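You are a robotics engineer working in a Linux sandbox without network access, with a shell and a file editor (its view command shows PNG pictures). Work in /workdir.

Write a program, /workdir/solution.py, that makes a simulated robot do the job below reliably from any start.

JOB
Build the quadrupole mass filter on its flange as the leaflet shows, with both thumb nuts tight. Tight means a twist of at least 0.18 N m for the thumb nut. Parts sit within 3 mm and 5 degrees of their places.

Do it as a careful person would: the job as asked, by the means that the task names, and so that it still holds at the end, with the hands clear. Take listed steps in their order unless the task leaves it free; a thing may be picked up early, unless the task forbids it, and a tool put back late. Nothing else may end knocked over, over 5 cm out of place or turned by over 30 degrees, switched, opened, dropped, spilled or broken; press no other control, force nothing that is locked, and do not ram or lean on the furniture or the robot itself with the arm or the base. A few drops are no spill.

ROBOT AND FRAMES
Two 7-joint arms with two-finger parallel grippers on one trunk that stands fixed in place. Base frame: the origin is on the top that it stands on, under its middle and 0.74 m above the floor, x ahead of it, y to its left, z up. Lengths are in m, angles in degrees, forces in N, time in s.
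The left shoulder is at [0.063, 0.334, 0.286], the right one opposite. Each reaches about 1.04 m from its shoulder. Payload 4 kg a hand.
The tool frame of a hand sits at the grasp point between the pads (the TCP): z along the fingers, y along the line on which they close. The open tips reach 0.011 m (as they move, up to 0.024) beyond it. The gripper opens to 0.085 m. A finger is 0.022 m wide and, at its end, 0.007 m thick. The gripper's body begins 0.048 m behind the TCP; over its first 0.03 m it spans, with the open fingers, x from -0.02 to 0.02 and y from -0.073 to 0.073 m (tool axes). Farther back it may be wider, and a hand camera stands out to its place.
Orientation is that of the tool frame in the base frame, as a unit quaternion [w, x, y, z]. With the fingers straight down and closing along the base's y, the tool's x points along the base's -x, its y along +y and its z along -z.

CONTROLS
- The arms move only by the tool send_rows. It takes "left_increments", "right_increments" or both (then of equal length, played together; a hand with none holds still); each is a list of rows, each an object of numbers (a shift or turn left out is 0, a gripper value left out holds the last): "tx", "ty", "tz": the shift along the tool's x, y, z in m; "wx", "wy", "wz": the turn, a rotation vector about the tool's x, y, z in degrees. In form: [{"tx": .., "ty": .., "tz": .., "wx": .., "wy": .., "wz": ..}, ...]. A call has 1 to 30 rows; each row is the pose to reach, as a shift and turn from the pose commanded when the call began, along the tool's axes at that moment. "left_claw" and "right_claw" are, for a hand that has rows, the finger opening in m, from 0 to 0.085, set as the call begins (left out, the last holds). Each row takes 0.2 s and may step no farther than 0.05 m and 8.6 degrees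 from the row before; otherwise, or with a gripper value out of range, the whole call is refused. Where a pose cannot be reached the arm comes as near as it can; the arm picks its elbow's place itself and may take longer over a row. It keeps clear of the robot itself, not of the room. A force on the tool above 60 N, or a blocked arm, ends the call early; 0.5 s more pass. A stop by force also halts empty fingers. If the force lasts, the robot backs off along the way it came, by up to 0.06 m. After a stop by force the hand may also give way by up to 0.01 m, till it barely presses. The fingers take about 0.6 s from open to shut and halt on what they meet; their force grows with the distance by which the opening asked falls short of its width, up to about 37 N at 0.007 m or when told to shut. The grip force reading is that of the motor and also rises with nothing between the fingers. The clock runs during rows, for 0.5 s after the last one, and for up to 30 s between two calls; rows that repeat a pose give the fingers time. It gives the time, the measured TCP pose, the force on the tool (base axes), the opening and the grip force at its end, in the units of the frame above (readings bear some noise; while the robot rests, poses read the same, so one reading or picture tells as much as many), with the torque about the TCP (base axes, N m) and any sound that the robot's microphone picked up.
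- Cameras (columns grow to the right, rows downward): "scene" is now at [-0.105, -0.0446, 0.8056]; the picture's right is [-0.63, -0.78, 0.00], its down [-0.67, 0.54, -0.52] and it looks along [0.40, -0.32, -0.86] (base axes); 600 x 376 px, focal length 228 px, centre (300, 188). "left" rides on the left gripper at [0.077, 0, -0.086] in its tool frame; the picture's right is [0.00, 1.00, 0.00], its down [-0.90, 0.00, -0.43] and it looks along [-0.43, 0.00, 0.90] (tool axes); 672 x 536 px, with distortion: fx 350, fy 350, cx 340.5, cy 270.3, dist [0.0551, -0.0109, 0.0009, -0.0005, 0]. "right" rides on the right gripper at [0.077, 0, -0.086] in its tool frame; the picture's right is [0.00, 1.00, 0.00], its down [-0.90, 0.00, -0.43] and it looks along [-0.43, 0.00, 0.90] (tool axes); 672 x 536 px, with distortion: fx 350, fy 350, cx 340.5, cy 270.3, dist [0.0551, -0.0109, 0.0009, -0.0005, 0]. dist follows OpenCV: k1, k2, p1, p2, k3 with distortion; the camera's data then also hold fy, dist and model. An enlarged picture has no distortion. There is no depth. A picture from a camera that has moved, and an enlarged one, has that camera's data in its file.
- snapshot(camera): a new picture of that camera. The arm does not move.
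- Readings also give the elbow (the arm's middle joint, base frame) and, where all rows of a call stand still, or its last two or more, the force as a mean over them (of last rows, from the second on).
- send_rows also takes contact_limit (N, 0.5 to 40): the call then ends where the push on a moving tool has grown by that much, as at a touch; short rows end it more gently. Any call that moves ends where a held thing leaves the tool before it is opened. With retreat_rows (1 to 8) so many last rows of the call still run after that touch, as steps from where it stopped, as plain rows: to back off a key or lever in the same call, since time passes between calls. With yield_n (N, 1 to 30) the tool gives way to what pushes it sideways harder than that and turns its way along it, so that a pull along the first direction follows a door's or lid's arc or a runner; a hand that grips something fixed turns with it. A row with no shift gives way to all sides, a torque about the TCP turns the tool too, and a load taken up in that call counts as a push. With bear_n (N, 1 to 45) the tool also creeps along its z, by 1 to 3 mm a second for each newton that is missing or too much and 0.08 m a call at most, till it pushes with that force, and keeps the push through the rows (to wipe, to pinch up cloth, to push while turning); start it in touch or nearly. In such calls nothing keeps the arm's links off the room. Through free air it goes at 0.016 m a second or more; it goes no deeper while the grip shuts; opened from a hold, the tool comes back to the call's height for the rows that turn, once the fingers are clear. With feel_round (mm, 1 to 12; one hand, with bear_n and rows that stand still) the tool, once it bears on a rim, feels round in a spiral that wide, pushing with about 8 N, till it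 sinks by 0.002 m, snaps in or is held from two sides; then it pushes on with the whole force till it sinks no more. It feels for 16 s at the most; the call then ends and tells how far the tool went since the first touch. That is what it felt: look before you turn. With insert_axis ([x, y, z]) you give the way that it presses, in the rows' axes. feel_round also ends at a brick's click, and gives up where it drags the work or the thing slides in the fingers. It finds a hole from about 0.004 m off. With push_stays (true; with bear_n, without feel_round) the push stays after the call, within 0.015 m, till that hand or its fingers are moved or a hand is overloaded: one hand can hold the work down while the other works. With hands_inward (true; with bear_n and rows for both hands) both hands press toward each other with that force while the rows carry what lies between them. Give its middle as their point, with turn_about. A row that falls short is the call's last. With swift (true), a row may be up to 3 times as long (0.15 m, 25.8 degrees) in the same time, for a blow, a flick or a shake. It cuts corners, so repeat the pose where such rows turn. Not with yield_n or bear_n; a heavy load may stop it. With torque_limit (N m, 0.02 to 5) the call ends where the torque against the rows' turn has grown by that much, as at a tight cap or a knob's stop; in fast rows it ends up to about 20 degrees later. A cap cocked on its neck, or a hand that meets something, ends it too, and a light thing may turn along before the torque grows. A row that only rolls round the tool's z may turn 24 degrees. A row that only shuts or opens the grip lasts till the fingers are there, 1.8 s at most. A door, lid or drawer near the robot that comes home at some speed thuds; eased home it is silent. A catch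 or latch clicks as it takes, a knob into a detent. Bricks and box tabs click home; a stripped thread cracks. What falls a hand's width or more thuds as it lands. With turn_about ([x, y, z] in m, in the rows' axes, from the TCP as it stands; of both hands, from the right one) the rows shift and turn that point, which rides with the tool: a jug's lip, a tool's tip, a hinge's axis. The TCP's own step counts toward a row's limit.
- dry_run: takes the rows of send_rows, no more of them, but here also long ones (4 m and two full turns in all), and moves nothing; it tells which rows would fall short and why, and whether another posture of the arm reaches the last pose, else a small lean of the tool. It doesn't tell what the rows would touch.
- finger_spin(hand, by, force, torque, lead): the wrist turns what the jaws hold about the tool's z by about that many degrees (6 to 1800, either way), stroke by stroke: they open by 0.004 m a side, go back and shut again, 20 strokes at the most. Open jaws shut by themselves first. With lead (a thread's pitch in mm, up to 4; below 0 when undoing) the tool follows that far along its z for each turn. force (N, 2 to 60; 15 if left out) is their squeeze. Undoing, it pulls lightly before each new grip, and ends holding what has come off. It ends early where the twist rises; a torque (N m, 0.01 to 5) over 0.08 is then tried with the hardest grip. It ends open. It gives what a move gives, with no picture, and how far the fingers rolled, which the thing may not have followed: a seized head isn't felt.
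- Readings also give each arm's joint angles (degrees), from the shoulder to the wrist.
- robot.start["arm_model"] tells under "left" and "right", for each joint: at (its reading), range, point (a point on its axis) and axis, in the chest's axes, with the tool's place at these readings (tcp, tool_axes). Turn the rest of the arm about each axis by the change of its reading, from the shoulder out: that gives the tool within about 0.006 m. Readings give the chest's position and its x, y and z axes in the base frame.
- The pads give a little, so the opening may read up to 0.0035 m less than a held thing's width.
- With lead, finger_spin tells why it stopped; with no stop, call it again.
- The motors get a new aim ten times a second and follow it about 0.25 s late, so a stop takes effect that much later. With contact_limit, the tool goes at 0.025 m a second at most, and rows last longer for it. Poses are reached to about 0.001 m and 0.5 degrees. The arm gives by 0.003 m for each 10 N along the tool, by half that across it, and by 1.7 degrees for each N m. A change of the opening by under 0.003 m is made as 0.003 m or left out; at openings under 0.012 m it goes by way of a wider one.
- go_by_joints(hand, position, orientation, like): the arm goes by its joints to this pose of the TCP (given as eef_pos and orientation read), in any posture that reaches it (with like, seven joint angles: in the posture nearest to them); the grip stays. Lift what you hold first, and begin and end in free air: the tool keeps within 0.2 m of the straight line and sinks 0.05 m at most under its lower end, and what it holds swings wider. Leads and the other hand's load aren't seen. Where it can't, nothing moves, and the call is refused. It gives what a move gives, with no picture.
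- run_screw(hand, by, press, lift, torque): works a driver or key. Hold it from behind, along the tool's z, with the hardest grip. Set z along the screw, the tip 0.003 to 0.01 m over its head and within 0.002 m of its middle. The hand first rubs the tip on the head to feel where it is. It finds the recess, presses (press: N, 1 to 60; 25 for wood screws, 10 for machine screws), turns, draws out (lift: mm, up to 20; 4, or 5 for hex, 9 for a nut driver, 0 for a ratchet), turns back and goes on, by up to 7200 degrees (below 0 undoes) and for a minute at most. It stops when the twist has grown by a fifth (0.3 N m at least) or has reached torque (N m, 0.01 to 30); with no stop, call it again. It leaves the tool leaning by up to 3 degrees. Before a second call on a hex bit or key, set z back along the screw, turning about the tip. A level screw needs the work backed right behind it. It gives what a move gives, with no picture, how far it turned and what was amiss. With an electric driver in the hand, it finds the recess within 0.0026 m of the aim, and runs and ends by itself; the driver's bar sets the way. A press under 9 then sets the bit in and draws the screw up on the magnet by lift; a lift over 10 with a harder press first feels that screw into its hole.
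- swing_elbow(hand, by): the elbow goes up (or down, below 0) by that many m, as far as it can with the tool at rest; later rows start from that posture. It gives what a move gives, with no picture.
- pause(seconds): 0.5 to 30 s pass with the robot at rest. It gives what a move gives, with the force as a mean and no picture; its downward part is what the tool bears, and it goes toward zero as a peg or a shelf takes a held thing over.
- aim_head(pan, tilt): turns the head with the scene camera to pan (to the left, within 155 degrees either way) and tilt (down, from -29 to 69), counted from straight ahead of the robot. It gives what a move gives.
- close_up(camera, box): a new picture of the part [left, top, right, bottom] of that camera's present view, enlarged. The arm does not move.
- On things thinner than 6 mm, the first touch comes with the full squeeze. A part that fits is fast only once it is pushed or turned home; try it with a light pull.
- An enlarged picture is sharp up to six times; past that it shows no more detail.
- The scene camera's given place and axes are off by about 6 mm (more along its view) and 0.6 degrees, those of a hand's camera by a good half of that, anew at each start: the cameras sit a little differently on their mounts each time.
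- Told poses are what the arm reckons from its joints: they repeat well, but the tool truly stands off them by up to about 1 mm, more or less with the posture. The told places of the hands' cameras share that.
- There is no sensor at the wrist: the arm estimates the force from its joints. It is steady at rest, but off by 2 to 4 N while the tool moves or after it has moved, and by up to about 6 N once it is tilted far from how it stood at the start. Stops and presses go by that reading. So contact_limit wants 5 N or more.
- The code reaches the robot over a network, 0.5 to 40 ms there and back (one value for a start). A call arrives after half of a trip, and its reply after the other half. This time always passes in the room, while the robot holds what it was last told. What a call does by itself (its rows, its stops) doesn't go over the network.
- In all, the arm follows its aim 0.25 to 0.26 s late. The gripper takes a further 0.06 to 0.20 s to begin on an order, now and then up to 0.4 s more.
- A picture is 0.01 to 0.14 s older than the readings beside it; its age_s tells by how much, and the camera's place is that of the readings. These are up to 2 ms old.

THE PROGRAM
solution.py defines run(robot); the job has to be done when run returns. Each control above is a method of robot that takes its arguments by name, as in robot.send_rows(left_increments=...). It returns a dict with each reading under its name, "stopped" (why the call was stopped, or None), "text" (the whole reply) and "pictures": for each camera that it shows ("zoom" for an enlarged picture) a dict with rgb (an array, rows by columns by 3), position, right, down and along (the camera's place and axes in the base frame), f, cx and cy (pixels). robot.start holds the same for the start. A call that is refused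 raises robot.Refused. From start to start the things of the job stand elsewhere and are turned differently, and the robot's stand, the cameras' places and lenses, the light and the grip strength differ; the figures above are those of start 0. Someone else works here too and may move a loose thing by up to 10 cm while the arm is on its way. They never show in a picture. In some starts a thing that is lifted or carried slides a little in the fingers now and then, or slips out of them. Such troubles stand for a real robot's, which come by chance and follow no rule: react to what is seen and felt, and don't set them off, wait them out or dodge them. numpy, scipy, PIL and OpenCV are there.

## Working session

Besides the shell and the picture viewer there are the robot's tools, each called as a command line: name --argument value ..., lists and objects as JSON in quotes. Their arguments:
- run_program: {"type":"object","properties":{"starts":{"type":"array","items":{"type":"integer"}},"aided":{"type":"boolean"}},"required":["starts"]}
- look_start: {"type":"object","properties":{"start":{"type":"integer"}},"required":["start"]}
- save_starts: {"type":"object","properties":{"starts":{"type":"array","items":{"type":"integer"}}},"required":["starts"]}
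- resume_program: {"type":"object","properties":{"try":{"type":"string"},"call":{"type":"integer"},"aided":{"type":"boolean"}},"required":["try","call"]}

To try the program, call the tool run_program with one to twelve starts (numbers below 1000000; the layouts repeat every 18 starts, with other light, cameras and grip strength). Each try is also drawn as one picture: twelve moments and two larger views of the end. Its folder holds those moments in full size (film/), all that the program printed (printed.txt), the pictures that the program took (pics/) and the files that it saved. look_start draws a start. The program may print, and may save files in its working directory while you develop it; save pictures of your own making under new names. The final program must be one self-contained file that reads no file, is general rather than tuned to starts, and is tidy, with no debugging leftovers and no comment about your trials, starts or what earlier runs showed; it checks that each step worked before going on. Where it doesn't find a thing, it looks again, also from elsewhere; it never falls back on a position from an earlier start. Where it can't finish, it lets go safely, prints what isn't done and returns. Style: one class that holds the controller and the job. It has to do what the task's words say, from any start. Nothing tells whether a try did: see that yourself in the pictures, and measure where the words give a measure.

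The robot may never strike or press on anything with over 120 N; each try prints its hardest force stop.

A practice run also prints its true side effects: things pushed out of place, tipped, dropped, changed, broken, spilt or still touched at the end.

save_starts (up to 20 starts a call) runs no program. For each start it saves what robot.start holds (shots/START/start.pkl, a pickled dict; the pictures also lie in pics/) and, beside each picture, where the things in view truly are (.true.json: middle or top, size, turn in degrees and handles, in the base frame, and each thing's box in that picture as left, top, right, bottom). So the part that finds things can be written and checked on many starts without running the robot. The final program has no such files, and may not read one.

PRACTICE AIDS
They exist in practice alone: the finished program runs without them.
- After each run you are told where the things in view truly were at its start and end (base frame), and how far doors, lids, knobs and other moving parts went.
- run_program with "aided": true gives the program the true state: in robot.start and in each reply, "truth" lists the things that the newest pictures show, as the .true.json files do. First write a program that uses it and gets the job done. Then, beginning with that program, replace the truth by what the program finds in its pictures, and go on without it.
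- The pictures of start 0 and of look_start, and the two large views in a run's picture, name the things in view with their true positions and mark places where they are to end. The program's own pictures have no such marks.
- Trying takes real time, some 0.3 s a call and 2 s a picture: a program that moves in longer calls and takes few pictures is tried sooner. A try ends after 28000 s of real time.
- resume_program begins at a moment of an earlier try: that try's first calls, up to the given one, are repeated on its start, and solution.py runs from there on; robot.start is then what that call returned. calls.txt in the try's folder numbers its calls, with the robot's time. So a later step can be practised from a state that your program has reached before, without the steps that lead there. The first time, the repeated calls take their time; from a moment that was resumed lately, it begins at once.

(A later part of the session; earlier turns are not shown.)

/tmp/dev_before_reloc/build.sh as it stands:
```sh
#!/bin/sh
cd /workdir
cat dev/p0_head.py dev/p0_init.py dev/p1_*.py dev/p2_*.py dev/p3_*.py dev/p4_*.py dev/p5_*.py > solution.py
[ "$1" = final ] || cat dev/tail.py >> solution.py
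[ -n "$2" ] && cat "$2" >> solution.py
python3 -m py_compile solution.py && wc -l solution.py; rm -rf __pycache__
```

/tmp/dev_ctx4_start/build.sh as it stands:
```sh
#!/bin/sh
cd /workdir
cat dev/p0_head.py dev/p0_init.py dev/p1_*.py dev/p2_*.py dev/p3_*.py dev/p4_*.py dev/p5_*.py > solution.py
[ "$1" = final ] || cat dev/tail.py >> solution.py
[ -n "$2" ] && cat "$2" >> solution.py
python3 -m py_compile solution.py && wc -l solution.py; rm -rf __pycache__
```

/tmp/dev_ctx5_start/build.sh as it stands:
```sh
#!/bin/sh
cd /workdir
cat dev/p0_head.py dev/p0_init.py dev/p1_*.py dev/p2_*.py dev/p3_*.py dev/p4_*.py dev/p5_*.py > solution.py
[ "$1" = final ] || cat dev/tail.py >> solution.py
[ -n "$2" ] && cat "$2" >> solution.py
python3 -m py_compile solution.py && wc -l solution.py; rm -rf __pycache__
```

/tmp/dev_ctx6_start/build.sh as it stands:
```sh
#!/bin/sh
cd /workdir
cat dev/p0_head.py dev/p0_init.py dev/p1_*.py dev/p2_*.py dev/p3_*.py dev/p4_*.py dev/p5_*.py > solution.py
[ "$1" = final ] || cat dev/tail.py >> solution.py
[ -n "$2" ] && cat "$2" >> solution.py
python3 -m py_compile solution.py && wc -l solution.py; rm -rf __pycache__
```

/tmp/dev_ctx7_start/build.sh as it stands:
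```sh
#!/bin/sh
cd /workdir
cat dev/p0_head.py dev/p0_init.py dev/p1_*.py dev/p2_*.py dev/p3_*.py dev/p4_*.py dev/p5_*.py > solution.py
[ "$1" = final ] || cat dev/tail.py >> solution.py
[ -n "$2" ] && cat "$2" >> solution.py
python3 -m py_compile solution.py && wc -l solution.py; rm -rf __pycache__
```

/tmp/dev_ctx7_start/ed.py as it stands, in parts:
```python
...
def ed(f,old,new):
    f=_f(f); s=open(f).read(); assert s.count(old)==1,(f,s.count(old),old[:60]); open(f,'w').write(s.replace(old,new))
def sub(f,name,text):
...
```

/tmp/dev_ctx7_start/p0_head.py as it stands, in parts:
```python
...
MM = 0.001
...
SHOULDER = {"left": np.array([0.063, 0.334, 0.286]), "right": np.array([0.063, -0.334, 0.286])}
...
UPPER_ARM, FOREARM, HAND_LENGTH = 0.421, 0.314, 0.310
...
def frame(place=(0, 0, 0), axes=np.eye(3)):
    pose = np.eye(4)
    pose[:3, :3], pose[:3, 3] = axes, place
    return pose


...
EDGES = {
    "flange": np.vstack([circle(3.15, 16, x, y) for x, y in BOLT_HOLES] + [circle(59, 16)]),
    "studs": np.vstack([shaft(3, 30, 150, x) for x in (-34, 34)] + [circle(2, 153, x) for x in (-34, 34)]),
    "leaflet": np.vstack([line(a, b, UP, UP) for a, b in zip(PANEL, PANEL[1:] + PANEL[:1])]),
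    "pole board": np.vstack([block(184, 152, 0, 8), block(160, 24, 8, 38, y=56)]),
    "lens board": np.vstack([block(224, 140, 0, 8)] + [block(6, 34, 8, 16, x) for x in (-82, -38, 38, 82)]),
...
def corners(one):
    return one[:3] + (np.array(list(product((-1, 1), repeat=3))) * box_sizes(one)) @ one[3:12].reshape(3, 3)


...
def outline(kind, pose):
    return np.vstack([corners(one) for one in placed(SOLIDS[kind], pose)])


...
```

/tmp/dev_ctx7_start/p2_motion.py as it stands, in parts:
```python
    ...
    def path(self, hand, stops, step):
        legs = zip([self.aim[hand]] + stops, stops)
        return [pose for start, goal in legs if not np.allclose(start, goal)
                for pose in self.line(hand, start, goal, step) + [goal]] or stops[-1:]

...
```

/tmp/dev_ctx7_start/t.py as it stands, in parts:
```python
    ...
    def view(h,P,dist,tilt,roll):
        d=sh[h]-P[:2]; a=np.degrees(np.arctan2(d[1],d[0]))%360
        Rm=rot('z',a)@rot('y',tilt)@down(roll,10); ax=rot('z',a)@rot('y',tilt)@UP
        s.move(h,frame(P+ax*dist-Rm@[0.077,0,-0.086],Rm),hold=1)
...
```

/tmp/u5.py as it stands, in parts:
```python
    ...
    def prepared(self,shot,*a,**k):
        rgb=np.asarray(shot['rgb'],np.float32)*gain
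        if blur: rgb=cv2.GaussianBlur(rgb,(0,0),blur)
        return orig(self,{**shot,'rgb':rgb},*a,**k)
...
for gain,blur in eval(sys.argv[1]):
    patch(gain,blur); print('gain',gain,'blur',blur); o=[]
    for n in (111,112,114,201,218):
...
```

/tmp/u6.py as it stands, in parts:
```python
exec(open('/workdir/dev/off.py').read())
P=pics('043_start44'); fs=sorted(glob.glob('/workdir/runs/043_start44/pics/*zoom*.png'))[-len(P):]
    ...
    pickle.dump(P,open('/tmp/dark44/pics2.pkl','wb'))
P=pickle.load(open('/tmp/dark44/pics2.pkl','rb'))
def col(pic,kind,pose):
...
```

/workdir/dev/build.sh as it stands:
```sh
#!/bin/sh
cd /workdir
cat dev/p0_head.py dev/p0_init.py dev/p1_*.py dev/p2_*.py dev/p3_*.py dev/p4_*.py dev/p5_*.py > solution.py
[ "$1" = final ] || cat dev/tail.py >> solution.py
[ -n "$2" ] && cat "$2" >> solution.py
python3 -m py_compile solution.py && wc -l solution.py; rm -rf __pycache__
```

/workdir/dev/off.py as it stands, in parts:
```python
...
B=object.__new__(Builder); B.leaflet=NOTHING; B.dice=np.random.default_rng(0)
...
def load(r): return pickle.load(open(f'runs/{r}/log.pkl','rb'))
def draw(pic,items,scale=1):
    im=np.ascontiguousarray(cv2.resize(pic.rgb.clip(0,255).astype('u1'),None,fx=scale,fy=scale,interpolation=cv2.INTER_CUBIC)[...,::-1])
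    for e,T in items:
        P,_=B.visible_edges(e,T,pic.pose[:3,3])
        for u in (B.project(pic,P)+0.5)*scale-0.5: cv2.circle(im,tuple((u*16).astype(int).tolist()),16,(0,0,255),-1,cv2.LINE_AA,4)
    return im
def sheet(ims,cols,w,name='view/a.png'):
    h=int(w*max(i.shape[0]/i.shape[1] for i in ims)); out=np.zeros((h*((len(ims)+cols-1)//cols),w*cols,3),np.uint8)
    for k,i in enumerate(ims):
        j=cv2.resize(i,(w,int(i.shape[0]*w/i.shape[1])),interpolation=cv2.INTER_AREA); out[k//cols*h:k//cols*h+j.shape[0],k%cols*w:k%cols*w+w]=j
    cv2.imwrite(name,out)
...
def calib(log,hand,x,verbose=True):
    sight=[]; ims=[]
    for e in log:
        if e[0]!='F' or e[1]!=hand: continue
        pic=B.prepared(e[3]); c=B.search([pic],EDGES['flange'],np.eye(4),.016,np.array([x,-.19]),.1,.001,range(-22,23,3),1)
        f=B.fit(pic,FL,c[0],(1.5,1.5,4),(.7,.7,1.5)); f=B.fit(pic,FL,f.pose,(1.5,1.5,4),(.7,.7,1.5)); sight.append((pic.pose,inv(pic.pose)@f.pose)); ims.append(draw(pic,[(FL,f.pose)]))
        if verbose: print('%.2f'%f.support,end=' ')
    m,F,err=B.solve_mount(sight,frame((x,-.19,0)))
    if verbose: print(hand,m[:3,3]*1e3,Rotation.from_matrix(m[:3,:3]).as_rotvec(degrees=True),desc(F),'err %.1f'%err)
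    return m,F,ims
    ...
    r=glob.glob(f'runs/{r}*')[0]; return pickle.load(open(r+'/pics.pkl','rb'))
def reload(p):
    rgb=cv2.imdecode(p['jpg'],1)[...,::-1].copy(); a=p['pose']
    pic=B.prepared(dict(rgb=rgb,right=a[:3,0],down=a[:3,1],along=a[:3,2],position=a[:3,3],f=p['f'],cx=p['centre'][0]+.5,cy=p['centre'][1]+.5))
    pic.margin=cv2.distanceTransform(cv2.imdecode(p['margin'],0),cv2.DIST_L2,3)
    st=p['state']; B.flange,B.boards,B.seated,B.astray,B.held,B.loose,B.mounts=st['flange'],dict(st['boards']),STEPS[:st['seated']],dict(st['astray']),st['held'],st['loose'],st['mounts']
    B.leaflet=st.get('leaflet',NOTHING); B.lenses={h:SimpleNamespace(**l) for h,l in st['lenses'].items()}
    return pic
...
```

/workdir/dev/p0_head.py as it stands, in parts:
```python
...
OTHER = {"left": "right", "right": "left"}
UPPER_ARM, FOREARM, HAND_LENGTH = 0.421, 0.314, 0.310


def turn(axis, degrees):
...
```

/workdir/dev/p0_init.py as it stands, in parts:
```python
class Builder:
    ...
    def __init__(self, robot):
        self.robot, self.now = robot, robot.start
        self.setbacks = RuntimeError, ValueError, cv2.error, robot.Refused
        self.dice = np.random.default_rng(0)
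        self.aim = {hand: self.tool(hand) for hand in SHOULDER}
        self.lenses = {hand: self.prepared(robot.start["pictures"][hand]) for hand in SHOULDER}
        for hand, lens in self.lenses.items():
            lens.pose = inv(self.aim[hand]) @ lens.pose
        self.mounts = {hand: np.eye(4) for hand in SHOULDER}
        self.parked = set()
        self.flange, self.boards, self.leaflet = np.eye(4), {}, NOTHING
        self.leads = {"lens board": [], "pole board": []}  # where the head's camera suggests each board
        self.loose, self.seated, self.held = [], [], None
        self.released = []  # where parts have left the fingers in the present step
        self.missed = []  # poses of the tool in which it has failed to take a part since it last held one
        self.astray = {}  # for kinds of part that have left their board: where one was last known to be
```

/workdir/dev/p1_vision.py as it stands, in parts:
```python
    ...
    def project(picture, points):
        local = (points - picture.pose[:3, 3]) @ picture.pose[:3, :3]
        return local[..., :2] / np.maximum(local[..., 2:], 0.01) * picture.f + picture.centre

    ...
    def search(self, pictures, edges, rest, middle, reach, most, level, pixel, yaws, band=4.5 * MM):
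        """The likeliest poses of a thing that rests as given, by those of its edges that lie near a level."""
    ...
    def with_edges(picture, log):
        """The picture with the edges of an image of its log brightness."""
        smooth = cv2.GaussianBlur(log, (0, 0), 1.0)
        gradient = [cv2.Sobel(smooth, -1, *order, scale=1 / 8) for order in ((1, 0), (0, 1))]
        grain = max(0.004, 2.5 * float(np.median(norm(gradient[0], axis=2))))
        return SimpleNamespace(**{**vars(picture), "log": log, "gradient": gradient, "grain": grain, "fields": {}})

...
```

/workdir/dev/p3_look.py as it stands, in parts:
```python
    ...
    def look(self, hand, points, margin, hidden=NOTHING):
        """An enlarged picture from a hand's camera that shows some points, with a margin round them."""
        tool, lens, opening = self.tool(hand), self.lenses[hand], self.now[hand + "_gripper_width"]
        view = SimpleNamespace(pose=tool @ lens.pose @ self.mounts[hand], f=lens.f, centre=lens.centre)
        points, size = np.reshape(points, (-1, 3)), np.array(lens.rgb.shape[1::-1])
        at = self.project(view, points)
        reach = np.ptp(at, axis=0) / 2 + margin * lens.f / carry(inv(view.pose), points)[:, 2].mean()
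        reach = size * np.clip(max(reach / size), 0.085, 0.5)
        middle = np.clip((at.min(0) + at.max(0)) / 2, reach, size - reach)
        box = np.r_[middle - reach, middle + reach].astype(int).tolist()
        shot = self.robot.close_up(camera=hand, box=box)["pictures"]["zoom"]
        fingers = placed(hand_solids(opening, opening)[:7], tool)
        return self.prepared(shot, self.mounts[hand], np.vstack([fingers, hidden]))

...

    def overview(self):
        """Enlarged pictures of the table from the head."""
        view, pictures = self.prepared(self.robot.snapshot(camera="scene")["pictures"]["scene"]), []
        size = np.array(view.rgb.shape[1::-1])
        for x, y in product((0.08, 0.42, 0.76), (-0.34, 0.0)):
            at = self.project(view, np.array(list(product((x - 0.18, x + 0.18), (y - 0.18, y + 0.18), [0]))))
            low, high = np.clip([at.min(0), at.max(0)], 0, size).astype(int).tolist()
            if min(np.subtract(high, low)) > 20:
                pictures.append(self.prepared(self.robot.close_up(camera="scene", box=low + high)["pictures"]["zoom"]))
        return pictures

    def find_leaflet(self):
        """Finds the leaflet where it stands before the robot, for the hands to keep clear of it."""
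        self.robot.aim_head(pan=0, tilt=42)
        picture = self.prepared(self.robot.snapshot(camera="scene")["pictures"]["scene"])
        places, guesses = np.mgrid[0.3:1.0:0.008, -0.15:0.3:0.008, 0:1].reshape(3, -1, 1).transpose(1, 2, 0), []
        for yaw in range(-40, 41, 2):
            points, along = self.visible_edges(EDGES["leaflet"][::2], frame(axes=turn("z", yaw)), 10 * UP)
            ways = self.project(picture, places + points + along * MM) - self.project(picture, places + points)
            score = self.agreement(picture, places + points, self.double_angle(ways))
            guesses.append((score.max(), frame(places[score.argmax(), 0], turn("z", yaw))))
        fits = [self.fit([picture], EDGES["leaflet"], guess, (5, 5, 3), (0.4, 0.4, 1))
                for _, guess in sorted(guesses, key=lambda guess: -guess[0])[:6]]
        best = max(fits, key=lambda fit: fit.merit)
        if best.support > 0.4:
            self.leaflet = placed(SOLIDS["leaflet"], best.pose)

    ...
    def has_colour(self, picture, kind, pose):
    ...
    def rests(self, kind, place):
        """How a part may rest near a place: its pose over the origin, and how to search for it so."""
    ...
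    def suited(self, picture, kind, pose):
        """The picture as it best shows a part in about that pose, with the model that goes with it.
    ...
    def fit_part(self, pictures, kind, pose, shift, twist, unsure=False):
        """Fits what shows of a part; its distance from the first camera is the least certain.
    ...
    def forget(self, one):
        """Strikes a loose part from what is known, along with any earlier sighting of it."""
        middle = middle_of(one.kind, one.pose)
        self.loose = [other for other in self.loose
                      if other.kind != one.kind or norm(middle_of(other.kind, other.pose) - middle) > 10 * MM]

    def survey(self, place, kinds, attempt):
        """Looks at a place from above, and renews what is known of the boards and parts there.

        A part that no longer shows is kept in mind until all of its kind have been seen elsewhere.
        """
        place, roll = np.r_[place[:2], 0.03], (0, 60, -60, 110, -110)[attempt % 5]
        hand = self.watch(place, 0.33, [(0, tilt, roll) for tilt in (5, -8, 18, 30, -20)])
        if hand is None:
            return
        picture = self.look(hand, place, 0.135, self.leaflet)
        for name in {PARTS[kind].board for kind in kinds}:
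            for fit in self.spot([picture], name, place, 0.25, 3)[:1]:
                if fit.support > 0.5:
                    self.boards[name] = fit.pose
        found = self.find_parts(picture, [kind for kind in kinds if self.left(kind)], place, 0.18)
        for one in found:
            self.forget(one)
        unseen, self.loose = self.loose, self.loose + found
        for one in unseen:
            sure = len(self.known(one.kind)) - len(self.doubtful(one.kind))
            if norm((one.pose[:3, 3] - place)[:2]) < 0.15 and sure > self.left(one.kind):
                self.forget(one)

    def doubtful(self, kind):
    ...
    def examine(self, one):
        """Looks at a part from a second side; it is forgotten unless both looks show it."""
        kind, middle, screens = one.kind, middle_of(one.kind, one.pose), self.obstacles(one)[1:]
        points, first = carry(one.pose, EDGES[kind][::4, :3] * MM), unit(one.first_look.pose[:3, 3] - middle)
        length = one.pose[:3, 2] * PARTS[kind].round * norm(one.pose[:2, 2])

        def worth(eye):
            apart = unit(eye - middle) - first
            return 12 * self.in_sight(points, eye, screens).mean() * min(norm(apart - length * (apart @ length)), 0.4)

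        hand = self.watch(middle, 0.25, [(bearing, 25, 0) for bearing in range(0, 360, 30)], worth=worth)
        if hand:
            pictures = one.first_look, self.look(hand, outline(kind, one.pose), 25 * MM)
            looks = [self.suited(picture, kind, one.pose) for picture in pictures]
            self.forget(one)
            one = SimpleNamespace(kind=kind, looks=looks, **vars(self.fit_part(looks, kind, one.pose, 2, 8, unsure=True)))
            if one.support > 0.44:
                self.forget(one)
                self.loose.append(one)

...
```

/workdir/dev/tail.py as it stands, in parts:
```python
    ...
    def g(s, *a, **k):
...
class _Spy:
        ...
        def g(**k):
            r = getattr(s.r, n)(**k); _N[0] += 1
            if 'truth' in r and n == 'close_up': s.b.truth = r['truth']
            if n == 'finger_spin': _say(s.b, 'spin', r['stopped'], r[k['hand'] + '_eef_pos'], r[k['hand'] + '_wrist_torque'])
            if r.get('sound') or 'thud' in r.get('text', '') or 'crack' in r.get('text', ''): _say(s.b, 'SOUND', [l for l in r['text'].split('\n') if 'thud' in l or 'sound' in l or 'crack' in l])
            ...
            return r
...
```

```bash
cd /workdir && cat > /tmp/e3.py <<'E'
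import sys; sys.path.insert(0,'/workdir/dev')
from ed import *
sub('p1','prepared','''    def prepared(self, camera, shot, hidden=()):
        """A picture with what the fits need; hidden lists the solids that block its view.

        That of a dim camera is smoothed and brightened, its shadows most.
        """
        axes = Rotation.from_matrix(np.column_stack([shot["right"], shot["down"], shot["along"]])).as_matrix()
        gain = self.gains[camera]
        rgb = cv2.GaussianBlur(np.asarray(shot["rgb"], np.float32), (0, 0), gain / 4)
        rgb = WHITE * (gain * rgb / WHITE) ** gain ** -0.38
        picture = SimpleNamespace(rgb=rgb, f=shot["f"], centre=np.array([shot["cx"], shot["cy"]]) - 0.5,
                                  pose=frame(shot["position"], axes) @ self.mounts[camera],
                                  white=np.percentile(rgb, 70))
        clear = np.pad(np.ones(np.subtract(rgb.shape[:2], 2), np.uint8), 1)
        for one in hidden:
            cv2.fillConvexPoly(clear, cv2.convexHull(self.project(picture, corners(one)).astype(np.int32)), 0)
        picture.margin = cv2.distanceTransform(clear, cv2.DIST_L2, 3)
        return self.with_edges(picture, np.log(rgb + 30))
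''')
ed('p0_init','''        self.lenses = {hand: self.prepared(robot.start["pictures"][hand]) for hand in SHOULDER}
''','''        shots = robot.start["pictures"]
        self.mounts = {camera: np.eye(4) for camera in shots}
        self.gains = {camera: WHITE / float(np.clip(np.percentile(shot["rgb"], 70), 15, WHITE))
                      for camera, shot in shots.items()}
        self.lenses = {hand: self.prepared(hand, shots[hand]) for hand in SHOULDER}
''')
ed('p0_init','''        self.mounts = {hand: np.eye(4) for hand in SHOULDER}
''','')
ed('p0_head','''UPPER_ARM, FOREARM, HAND_LENGTH = 0.421, 0.314, 0.310
''','''UPPER_ARM, FOREARM, HAND_LENGTH = 0.421, 0.314, 0.310
WHITE = 130.0  # the least grey level of the table top in a well exposed picture
''')
ed('p3','''self.prepared(shot, self.mounts[hand], np.vstack([fingers, hidden]))''','''self.prepared(hand, shot, np.vstack([fingers, hidden]))''')
ed('p3','''        view, pictures = self.prepared(self.robot.snapshot(camera="scene")["pictures"]["scene"]), []
''','''        view, pictures = self.head_view(), []
''')
ed('p3','''                pictures.append(self.prepared(self.robot.close_up(camera="scene", box=low + high)["pictures"]["zoom"]))
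''','''                shot = self.robot.close_up(camera="scene", box=low + high)["pictures"]["zoom"]
                pictures.append(self.prepared("scene", shot))
''')
ed('p3','''        picture = self.prepared(self.robot.snapshot(camera="scene")["pictures"]["scene"])
''','''        picture = self.head_view()
''')
ed('p3','''    def overview(self):''','''    def head_view(self):
        return self.prepared("scene", self.robot.snapshot(camera="scene")["pictures"]["scene"])

    def overview(self):''')
ed('p3','''        if hand:
            pictures = one.first_look, self.look(hand, outline(kind, one.pose), 25 * MM)
            looks = [self.suited(picture, kind, one.pose) for picture in pictures]
            self.forget(one)
            one = SimpleNamespace(kind=kind, looks=looks, **vars(self.fit_part(looks, kind, one.pose, 2, 8, unsure=True)))
''','''        self.forget(one)
        if hand:
            pictures = one.first_look, self.look(hand, outline(kind, one.pose), 25 * MM)
            looks = [self.suited(picture, kind, one.pose) for picture in pictures]
            fit = self.fit_part(looks, kind, one.pose, 2, 8, unsure=True)
            one = SimpleNamespace(kind=kind, looks=looks, **vars(fit))
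''')
s=open('/workdir/dev/off.py').read()
s=s.replace("""    pic=B.prepared(dict(rgb=rgb,""","""    B.mounts={p['hand']:np.eye(4)}; B.gains={p['hand']:GAIN.get(p['hand'],1.0)}
    pic=B.prepared(p['hand'],dict(rgb=rgb,""").replace("def reload(p):","GAIN={}\ndef reload(p):")
open('/workdir/dev/off.py','w').write(s)
E
python3 /tmp/e3.py; cat dev/ed.py | head -20; sed -i "s/^P=pickle.load(open('\/tmp\/dark44\/pics2.pkl','rb'))/&; GAIN['right']=130\/22/" /tmp/u6.py; python3 /tmp/u6.py
sed -i "s/patch(gain,blur); print/GAIN['right']=gain; print/" /tmp/u5.py; python3 /tmp/u5.py "[(130/22,0)]"
```

```text
"""ed(file, old, new): exact single replacement; sub(file, name, text): replaces a whole method."""
import re,glob
def _f(f): return glob.glob('/workdir/dev/%s*.py'%f)[0]
def ed(f,old,new):
    f=_f(f); s=open(f).read(); assert s.count(old)==1,(f,s.count(old),old[:60]); open(f,'w').write(s.replace(old,new))
def sub(f,name,text):
    f=_f(f); s=open(f).read()
    m=re.search(r'(    @staticmethod\n)?    def %s\(.*?(?=\n    @staticmethod|\n    def |\n\n\ndef |\Z)'%name,s,re.S); assert m,name
    body=text.strip('\n')+'\n' if text.strip() else ''
    tail=s[m.end():]
    if tail.startswith('\n\n\ndef'): body=body.rstrip('\n')
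    if not body: tail=tail[1:]
    open(f,'w').write(s[:m.start()]+body+tail)
58 r table(0.03 0.12) rod(0.31 1.23 0.87) rod(0.31 1.08 0.81) rod(0.31 1.16 0.90) spacer(0.12 0.40 1.07) spacer(0.11 0.37 1.11) nut(0.05 0.08 0.39) nut(-0.00 0.01 0.39)
69 r table(0.03 0.11) rod(0.29 1.04 0.87) rod(0.32 1.14 0.88) spacer(0.11 0.35 1.08) spacer(0.13 0.35 1.08) nut(0.03 0.08 0.38) nut(0.03 0.12 0.38)
76 r table(0.03 0.12) rod(0.31 0.99 0.88) spacer(0.12 0.38 1.11) spacer(0.12 0.39 1.11) nut(0.04 0.12 0.38) nut(0.03 0.06 0.39)
78 r table(0.03 0.11) rod(0.34 1.09 0.87) spacer(0.11 0.37 1.10) spacer(0.11 0.34 1.10) nut(0.04 0.08 0.38) nut(0.04 0.05 0.38)
79 r table(0.03 0.12) rod(0.29 0.97 0.81) spacer(0.10 0.33 1.04) spacer(0.12 0.34 1.06) nut(0.06 0.08 0.45) nut(0.05 0.09 0.39)
105 l table(0.01 0.06) spacer(0.13 0.33 1.05) spacer(0.09 0.30 1.02) nut(0.01 0.02 0.36) nut(0.00 0.02 0.46)
108 l table(0.01 0.07) spacer(0.12 0.38 1.11) spacer(0.14 0.33 1.04) nut(0.01 0.03 0.37) nut(0.00 0.02 0.46)
116 r table(0.03 0.11) spacer(0.11 0.36 1.10) spacer(0.11 0.33 1.12) nut(0.03 0.04 0.37) nut(0.00 0.04 0.38)
129 r table(0.03 0.11) spacer(0.12 0.37 1.08) nut(0.06 0.06 0.39) nut(0.03 0.09 0.40)
128 r table(0.04 0.11) sleeve(0.28 0.38 0.89)X spacer(0.10 0.36 1.00)
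137 r table(0.08 0.15) rod(0.29 1.20 1.04) spacer(0.14 0.43 1.14) sleeve(0.24 0.38 1.16)X
139 r table(0.13 0.19) rod(0.30 1.06 0.96) rod(0.33 1.22 0.99) spacer(0.16 0.49 1.07) sleeve(0.28 0.45 1.04)X
141 r table(0.06 0.15) rod(0.34 1.12 0.92) spacer(0.15 0.48 0.97) sleeve(0.28 0.43 0.98)X
177 r table(0.12 0.18) rod(0.28 1.19 1.01) rod(0.28 1.09 1.04) spacer(0.15 0.46 1.06) sleeve(0.25 0.44 1.06)X
188 l table(0.01 0.07) nut(0.01 0.02 0.37) nut(0.01 0.02 0.36)
196 r table(0.09 0.23) rod(0.22 1.20 1.24) sleeve(0.07 0.34 0.40)X spacer(0.19 0.18 0.39) nut(0.03 0.09 0.63)X
76 []
78 []
79 [(array([ 715.67, -133.2 ,   58.14]), np.float64(0.55))]
81 []
105 []
gain 5.909090909090909 blur 0
 approach 0.53 [-0.8  0.5 -1.3] | 0.50 [-1.   0.7 -1.3] | 0.55 [-0.4  0.5 -0.6] | 0.49 [-1.3  0.9 -1.3] | 0.54 [-0.4  1.  -0.9]
 grip     0.30 [-0.4  0.1  0.1] | 0.55 [-0.1  0.2  0.8] | 0.49 [-0.2  1.   1. ] | 0.41 [0.  0.4 0. ] | 0.49 [0.1 0.9 0.3]
 inspect  0.68 [-0.2  0.3  0.9] c0 | 0.62 [ 0.  -0.1  0.9] c1 | 0.49 [0.2 1.  0.9] c1 | 0.52 [-0.3  0.7  1.1] c1 | 0.70 [-0.1  0.8  1.9] c0 | 0.50 [-0.4 -0.2  2.6] c1
 survey   0.54/1.6 0.49/1.6 | 0.49/1.3 | 0.55/1.8 0.43/1.5 | 0.50/1.7 0.48/1.7 | 0.51/2.2 0.47/2.2 | 0.48/1.3 | 0.54/2.0 0.53/1.7 | 0.48/1.8
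```

```bash
cd /workdir && cat > /tmp/u7.py <<'E'
exec(open('/workdir/dev/off.py').read())
P=pickle.load(open('/tmp/dark44/pics2.pkl','rb')); GAIN['right']=130/22; kind='rod'; ims=[]
for n in (69,76,78,79,81,105):
    pic=reload(P[n]); B.astray={}; middle=np.array([.65,-.19,.03])
    for rest,how in B.rests(kind,middle):
        G=B.search([pic],EDGES[kind],rest,middle,.18,200,**how)
        r=[(i,g[:2,3]*1e3,bool(B.has_colour(pic,kind,g))) for i,g in enumerate(G) if norm(g[:2,3]-(.716,-.134))<.006]
        f=B.fit_part([B.suited(pic,kind,rest)],kind,frame((.716,-.133,.008)),1.2,1.5)
        print(n,len(G),r,'s%.2f'%f.support)
    u=B.project(pic,np.array([.716,-.134,.08])).astype(int); im=np.pad(draw(pic,[]),((80,80),(80,80),(0,0)))[u[1]:u[1]+160,u[0]:u[0]+160]; ims.append(cv2.resize(im,None,fx=2,fy=2))
sheet(ims,6,320)
E
python3 /tmp/u7.py
```

```text
69 89 [(5, array([ 715.1, -134.7]), True)] s0.39
76 107 [(5, array([ 715.1, -134. ]), True)] s0.42
78 97 [(5, array([ 715.8, -134.7]), True)] s0.38
79 87 [(5, array([ 715.1, -134.7]), True)] s0.59
81 39 [] s0.00
105 46 [] s0.61
```

View /workdir/view/a.png

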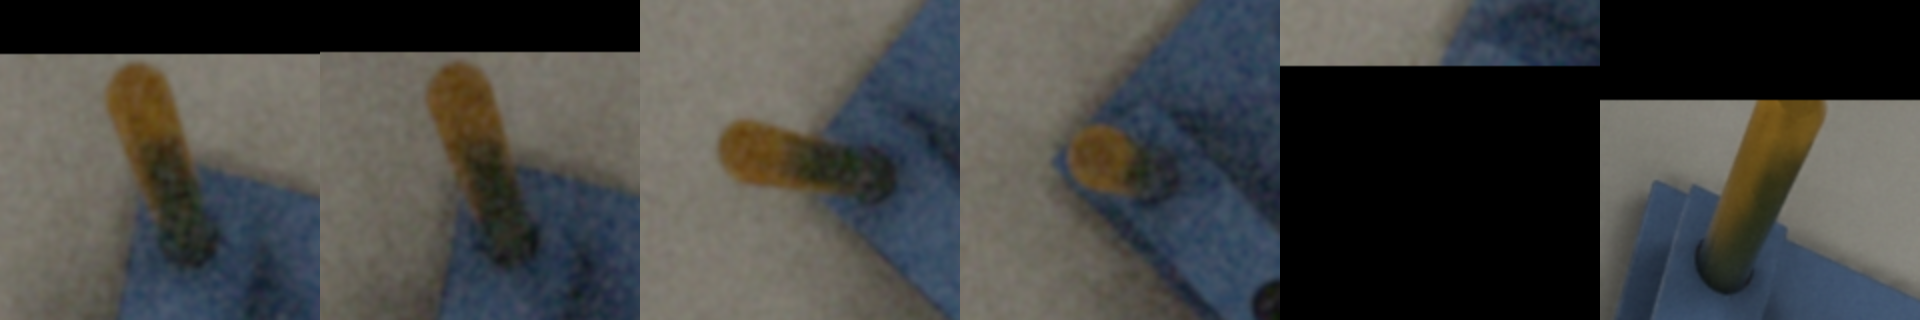

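```bash
cd /workdir && cat > dev/dim.py <<'E'


# ---- DIM HARNESS ----
_run0 = run
def run(robot):
    rng = np.random.default_rng(5); mode = int(robot.start['pictures']['scene']['rgb'][::7, ::7].sum()) % 3
    levels = [dict(left=22, scene=275), dict(left=45, right=45, scene=22), dict(left=275, right=275)][mode]
    white = {c: np.percentile(robot.start['pictures'][c]['rgb'], 70) for c in levels}
    print('LEVELS', levels)
    def spoil(shot, cam):
        if cam in levels:
            w = levels[cam]; im = w * (shot['rgb'] / white[cam]) ** {22: 1.9, 45: 1.45, 275: 1}[w]
            if w < 100: im = im + rng.normal(0, 1.8, im.shape[:2] + (1,)) + rng.normal(0, .8, im.shape)
            shot['rgb'] = im.round().clip(0, 255).astype('u1')
    for c, shot in robot.start['pictures'].items(): spoil(shot, c)
    class R:
        start = robot.start; Refused = robot.Refused
        def __getattr__(s, n):
            def g(**k):
                r = getattr(robot, n)(**k)
                if n in ('close_up', 'snapshot'):
                    for shot in r['pictures'].values(): spoil(shot, k['camera'])
                return r
            return g
    _run0(R())
E
dev/build.sh dev dev/dim.py; rm -rf runs/*/pics
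python3 - <<'E'
import pickle
print({s:int(pickle.load(open(f'/workdir/shots/{s}/start.pkl','rb'))['pictures']['scene']['rgb'][::7,::7].sum())%3 for s in range(1000,1019)})
E
```

```text
1724 solution.py
{1000: 1, 1001: 2, 1002: 2, 1003: 0, 1004: 1, 1005: 0, 1006: 0, 1007: 1, 1008: 0, 1009: 0, 1010: 2, 1011: 0, 1012: 1, 1013: 1, 1014: 1, 1015: 2, 1016: 1, 1017: 1, 1018: 0}
```

```bash
cd /workdir; ls; ls dev; cat dev/build.sh; wc -l dev/p*.py
```

```text
dev
pics
runs
shots
solution.py
start0
view
build.sh
cal1.py
chaos.py
dim.py
dump.sh
ed.py
geo1.py
he_left.npy
he_right.npy
juggle.py
layouts.py
lib.py
lib2.py
mont.py
mounts.pkl
o1.py
o2.py
o3.py
off.py
p0_head.py
p0_init.py
p1_vision.py
p2_motion.py
p3_look.py
p4_hand.py
p5_job.py
rect.py
see.py
story.py
t.py
tab.py
tail.py
v.py
x0.py
x1.py
#!/bin/sh
cd /workdir
cat dev/p0_head.py dev/p0_init.py dev/p1_*.py dev/p2_*.py dev/p3_*.py dev/p4_*.py dev/p5_*.py > solution.py
[ "$1" = final ] || cat dev/tail.py >> solution.py
[ -n "$2" ] && cat "$2" >> solution.py
python3 -m py_compile solution.py && wc -l solution.py; rm -rf __pycache__
  287 dev/p0_head.py
   25 dev/p0_init.py
  236 dev/p1_vision.py
  155 dev/p2_motion.py
  434 dev/p3_look.py
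  328 dev/p4_hand.py
  160 dev/p5_job.py
 1625 total
```

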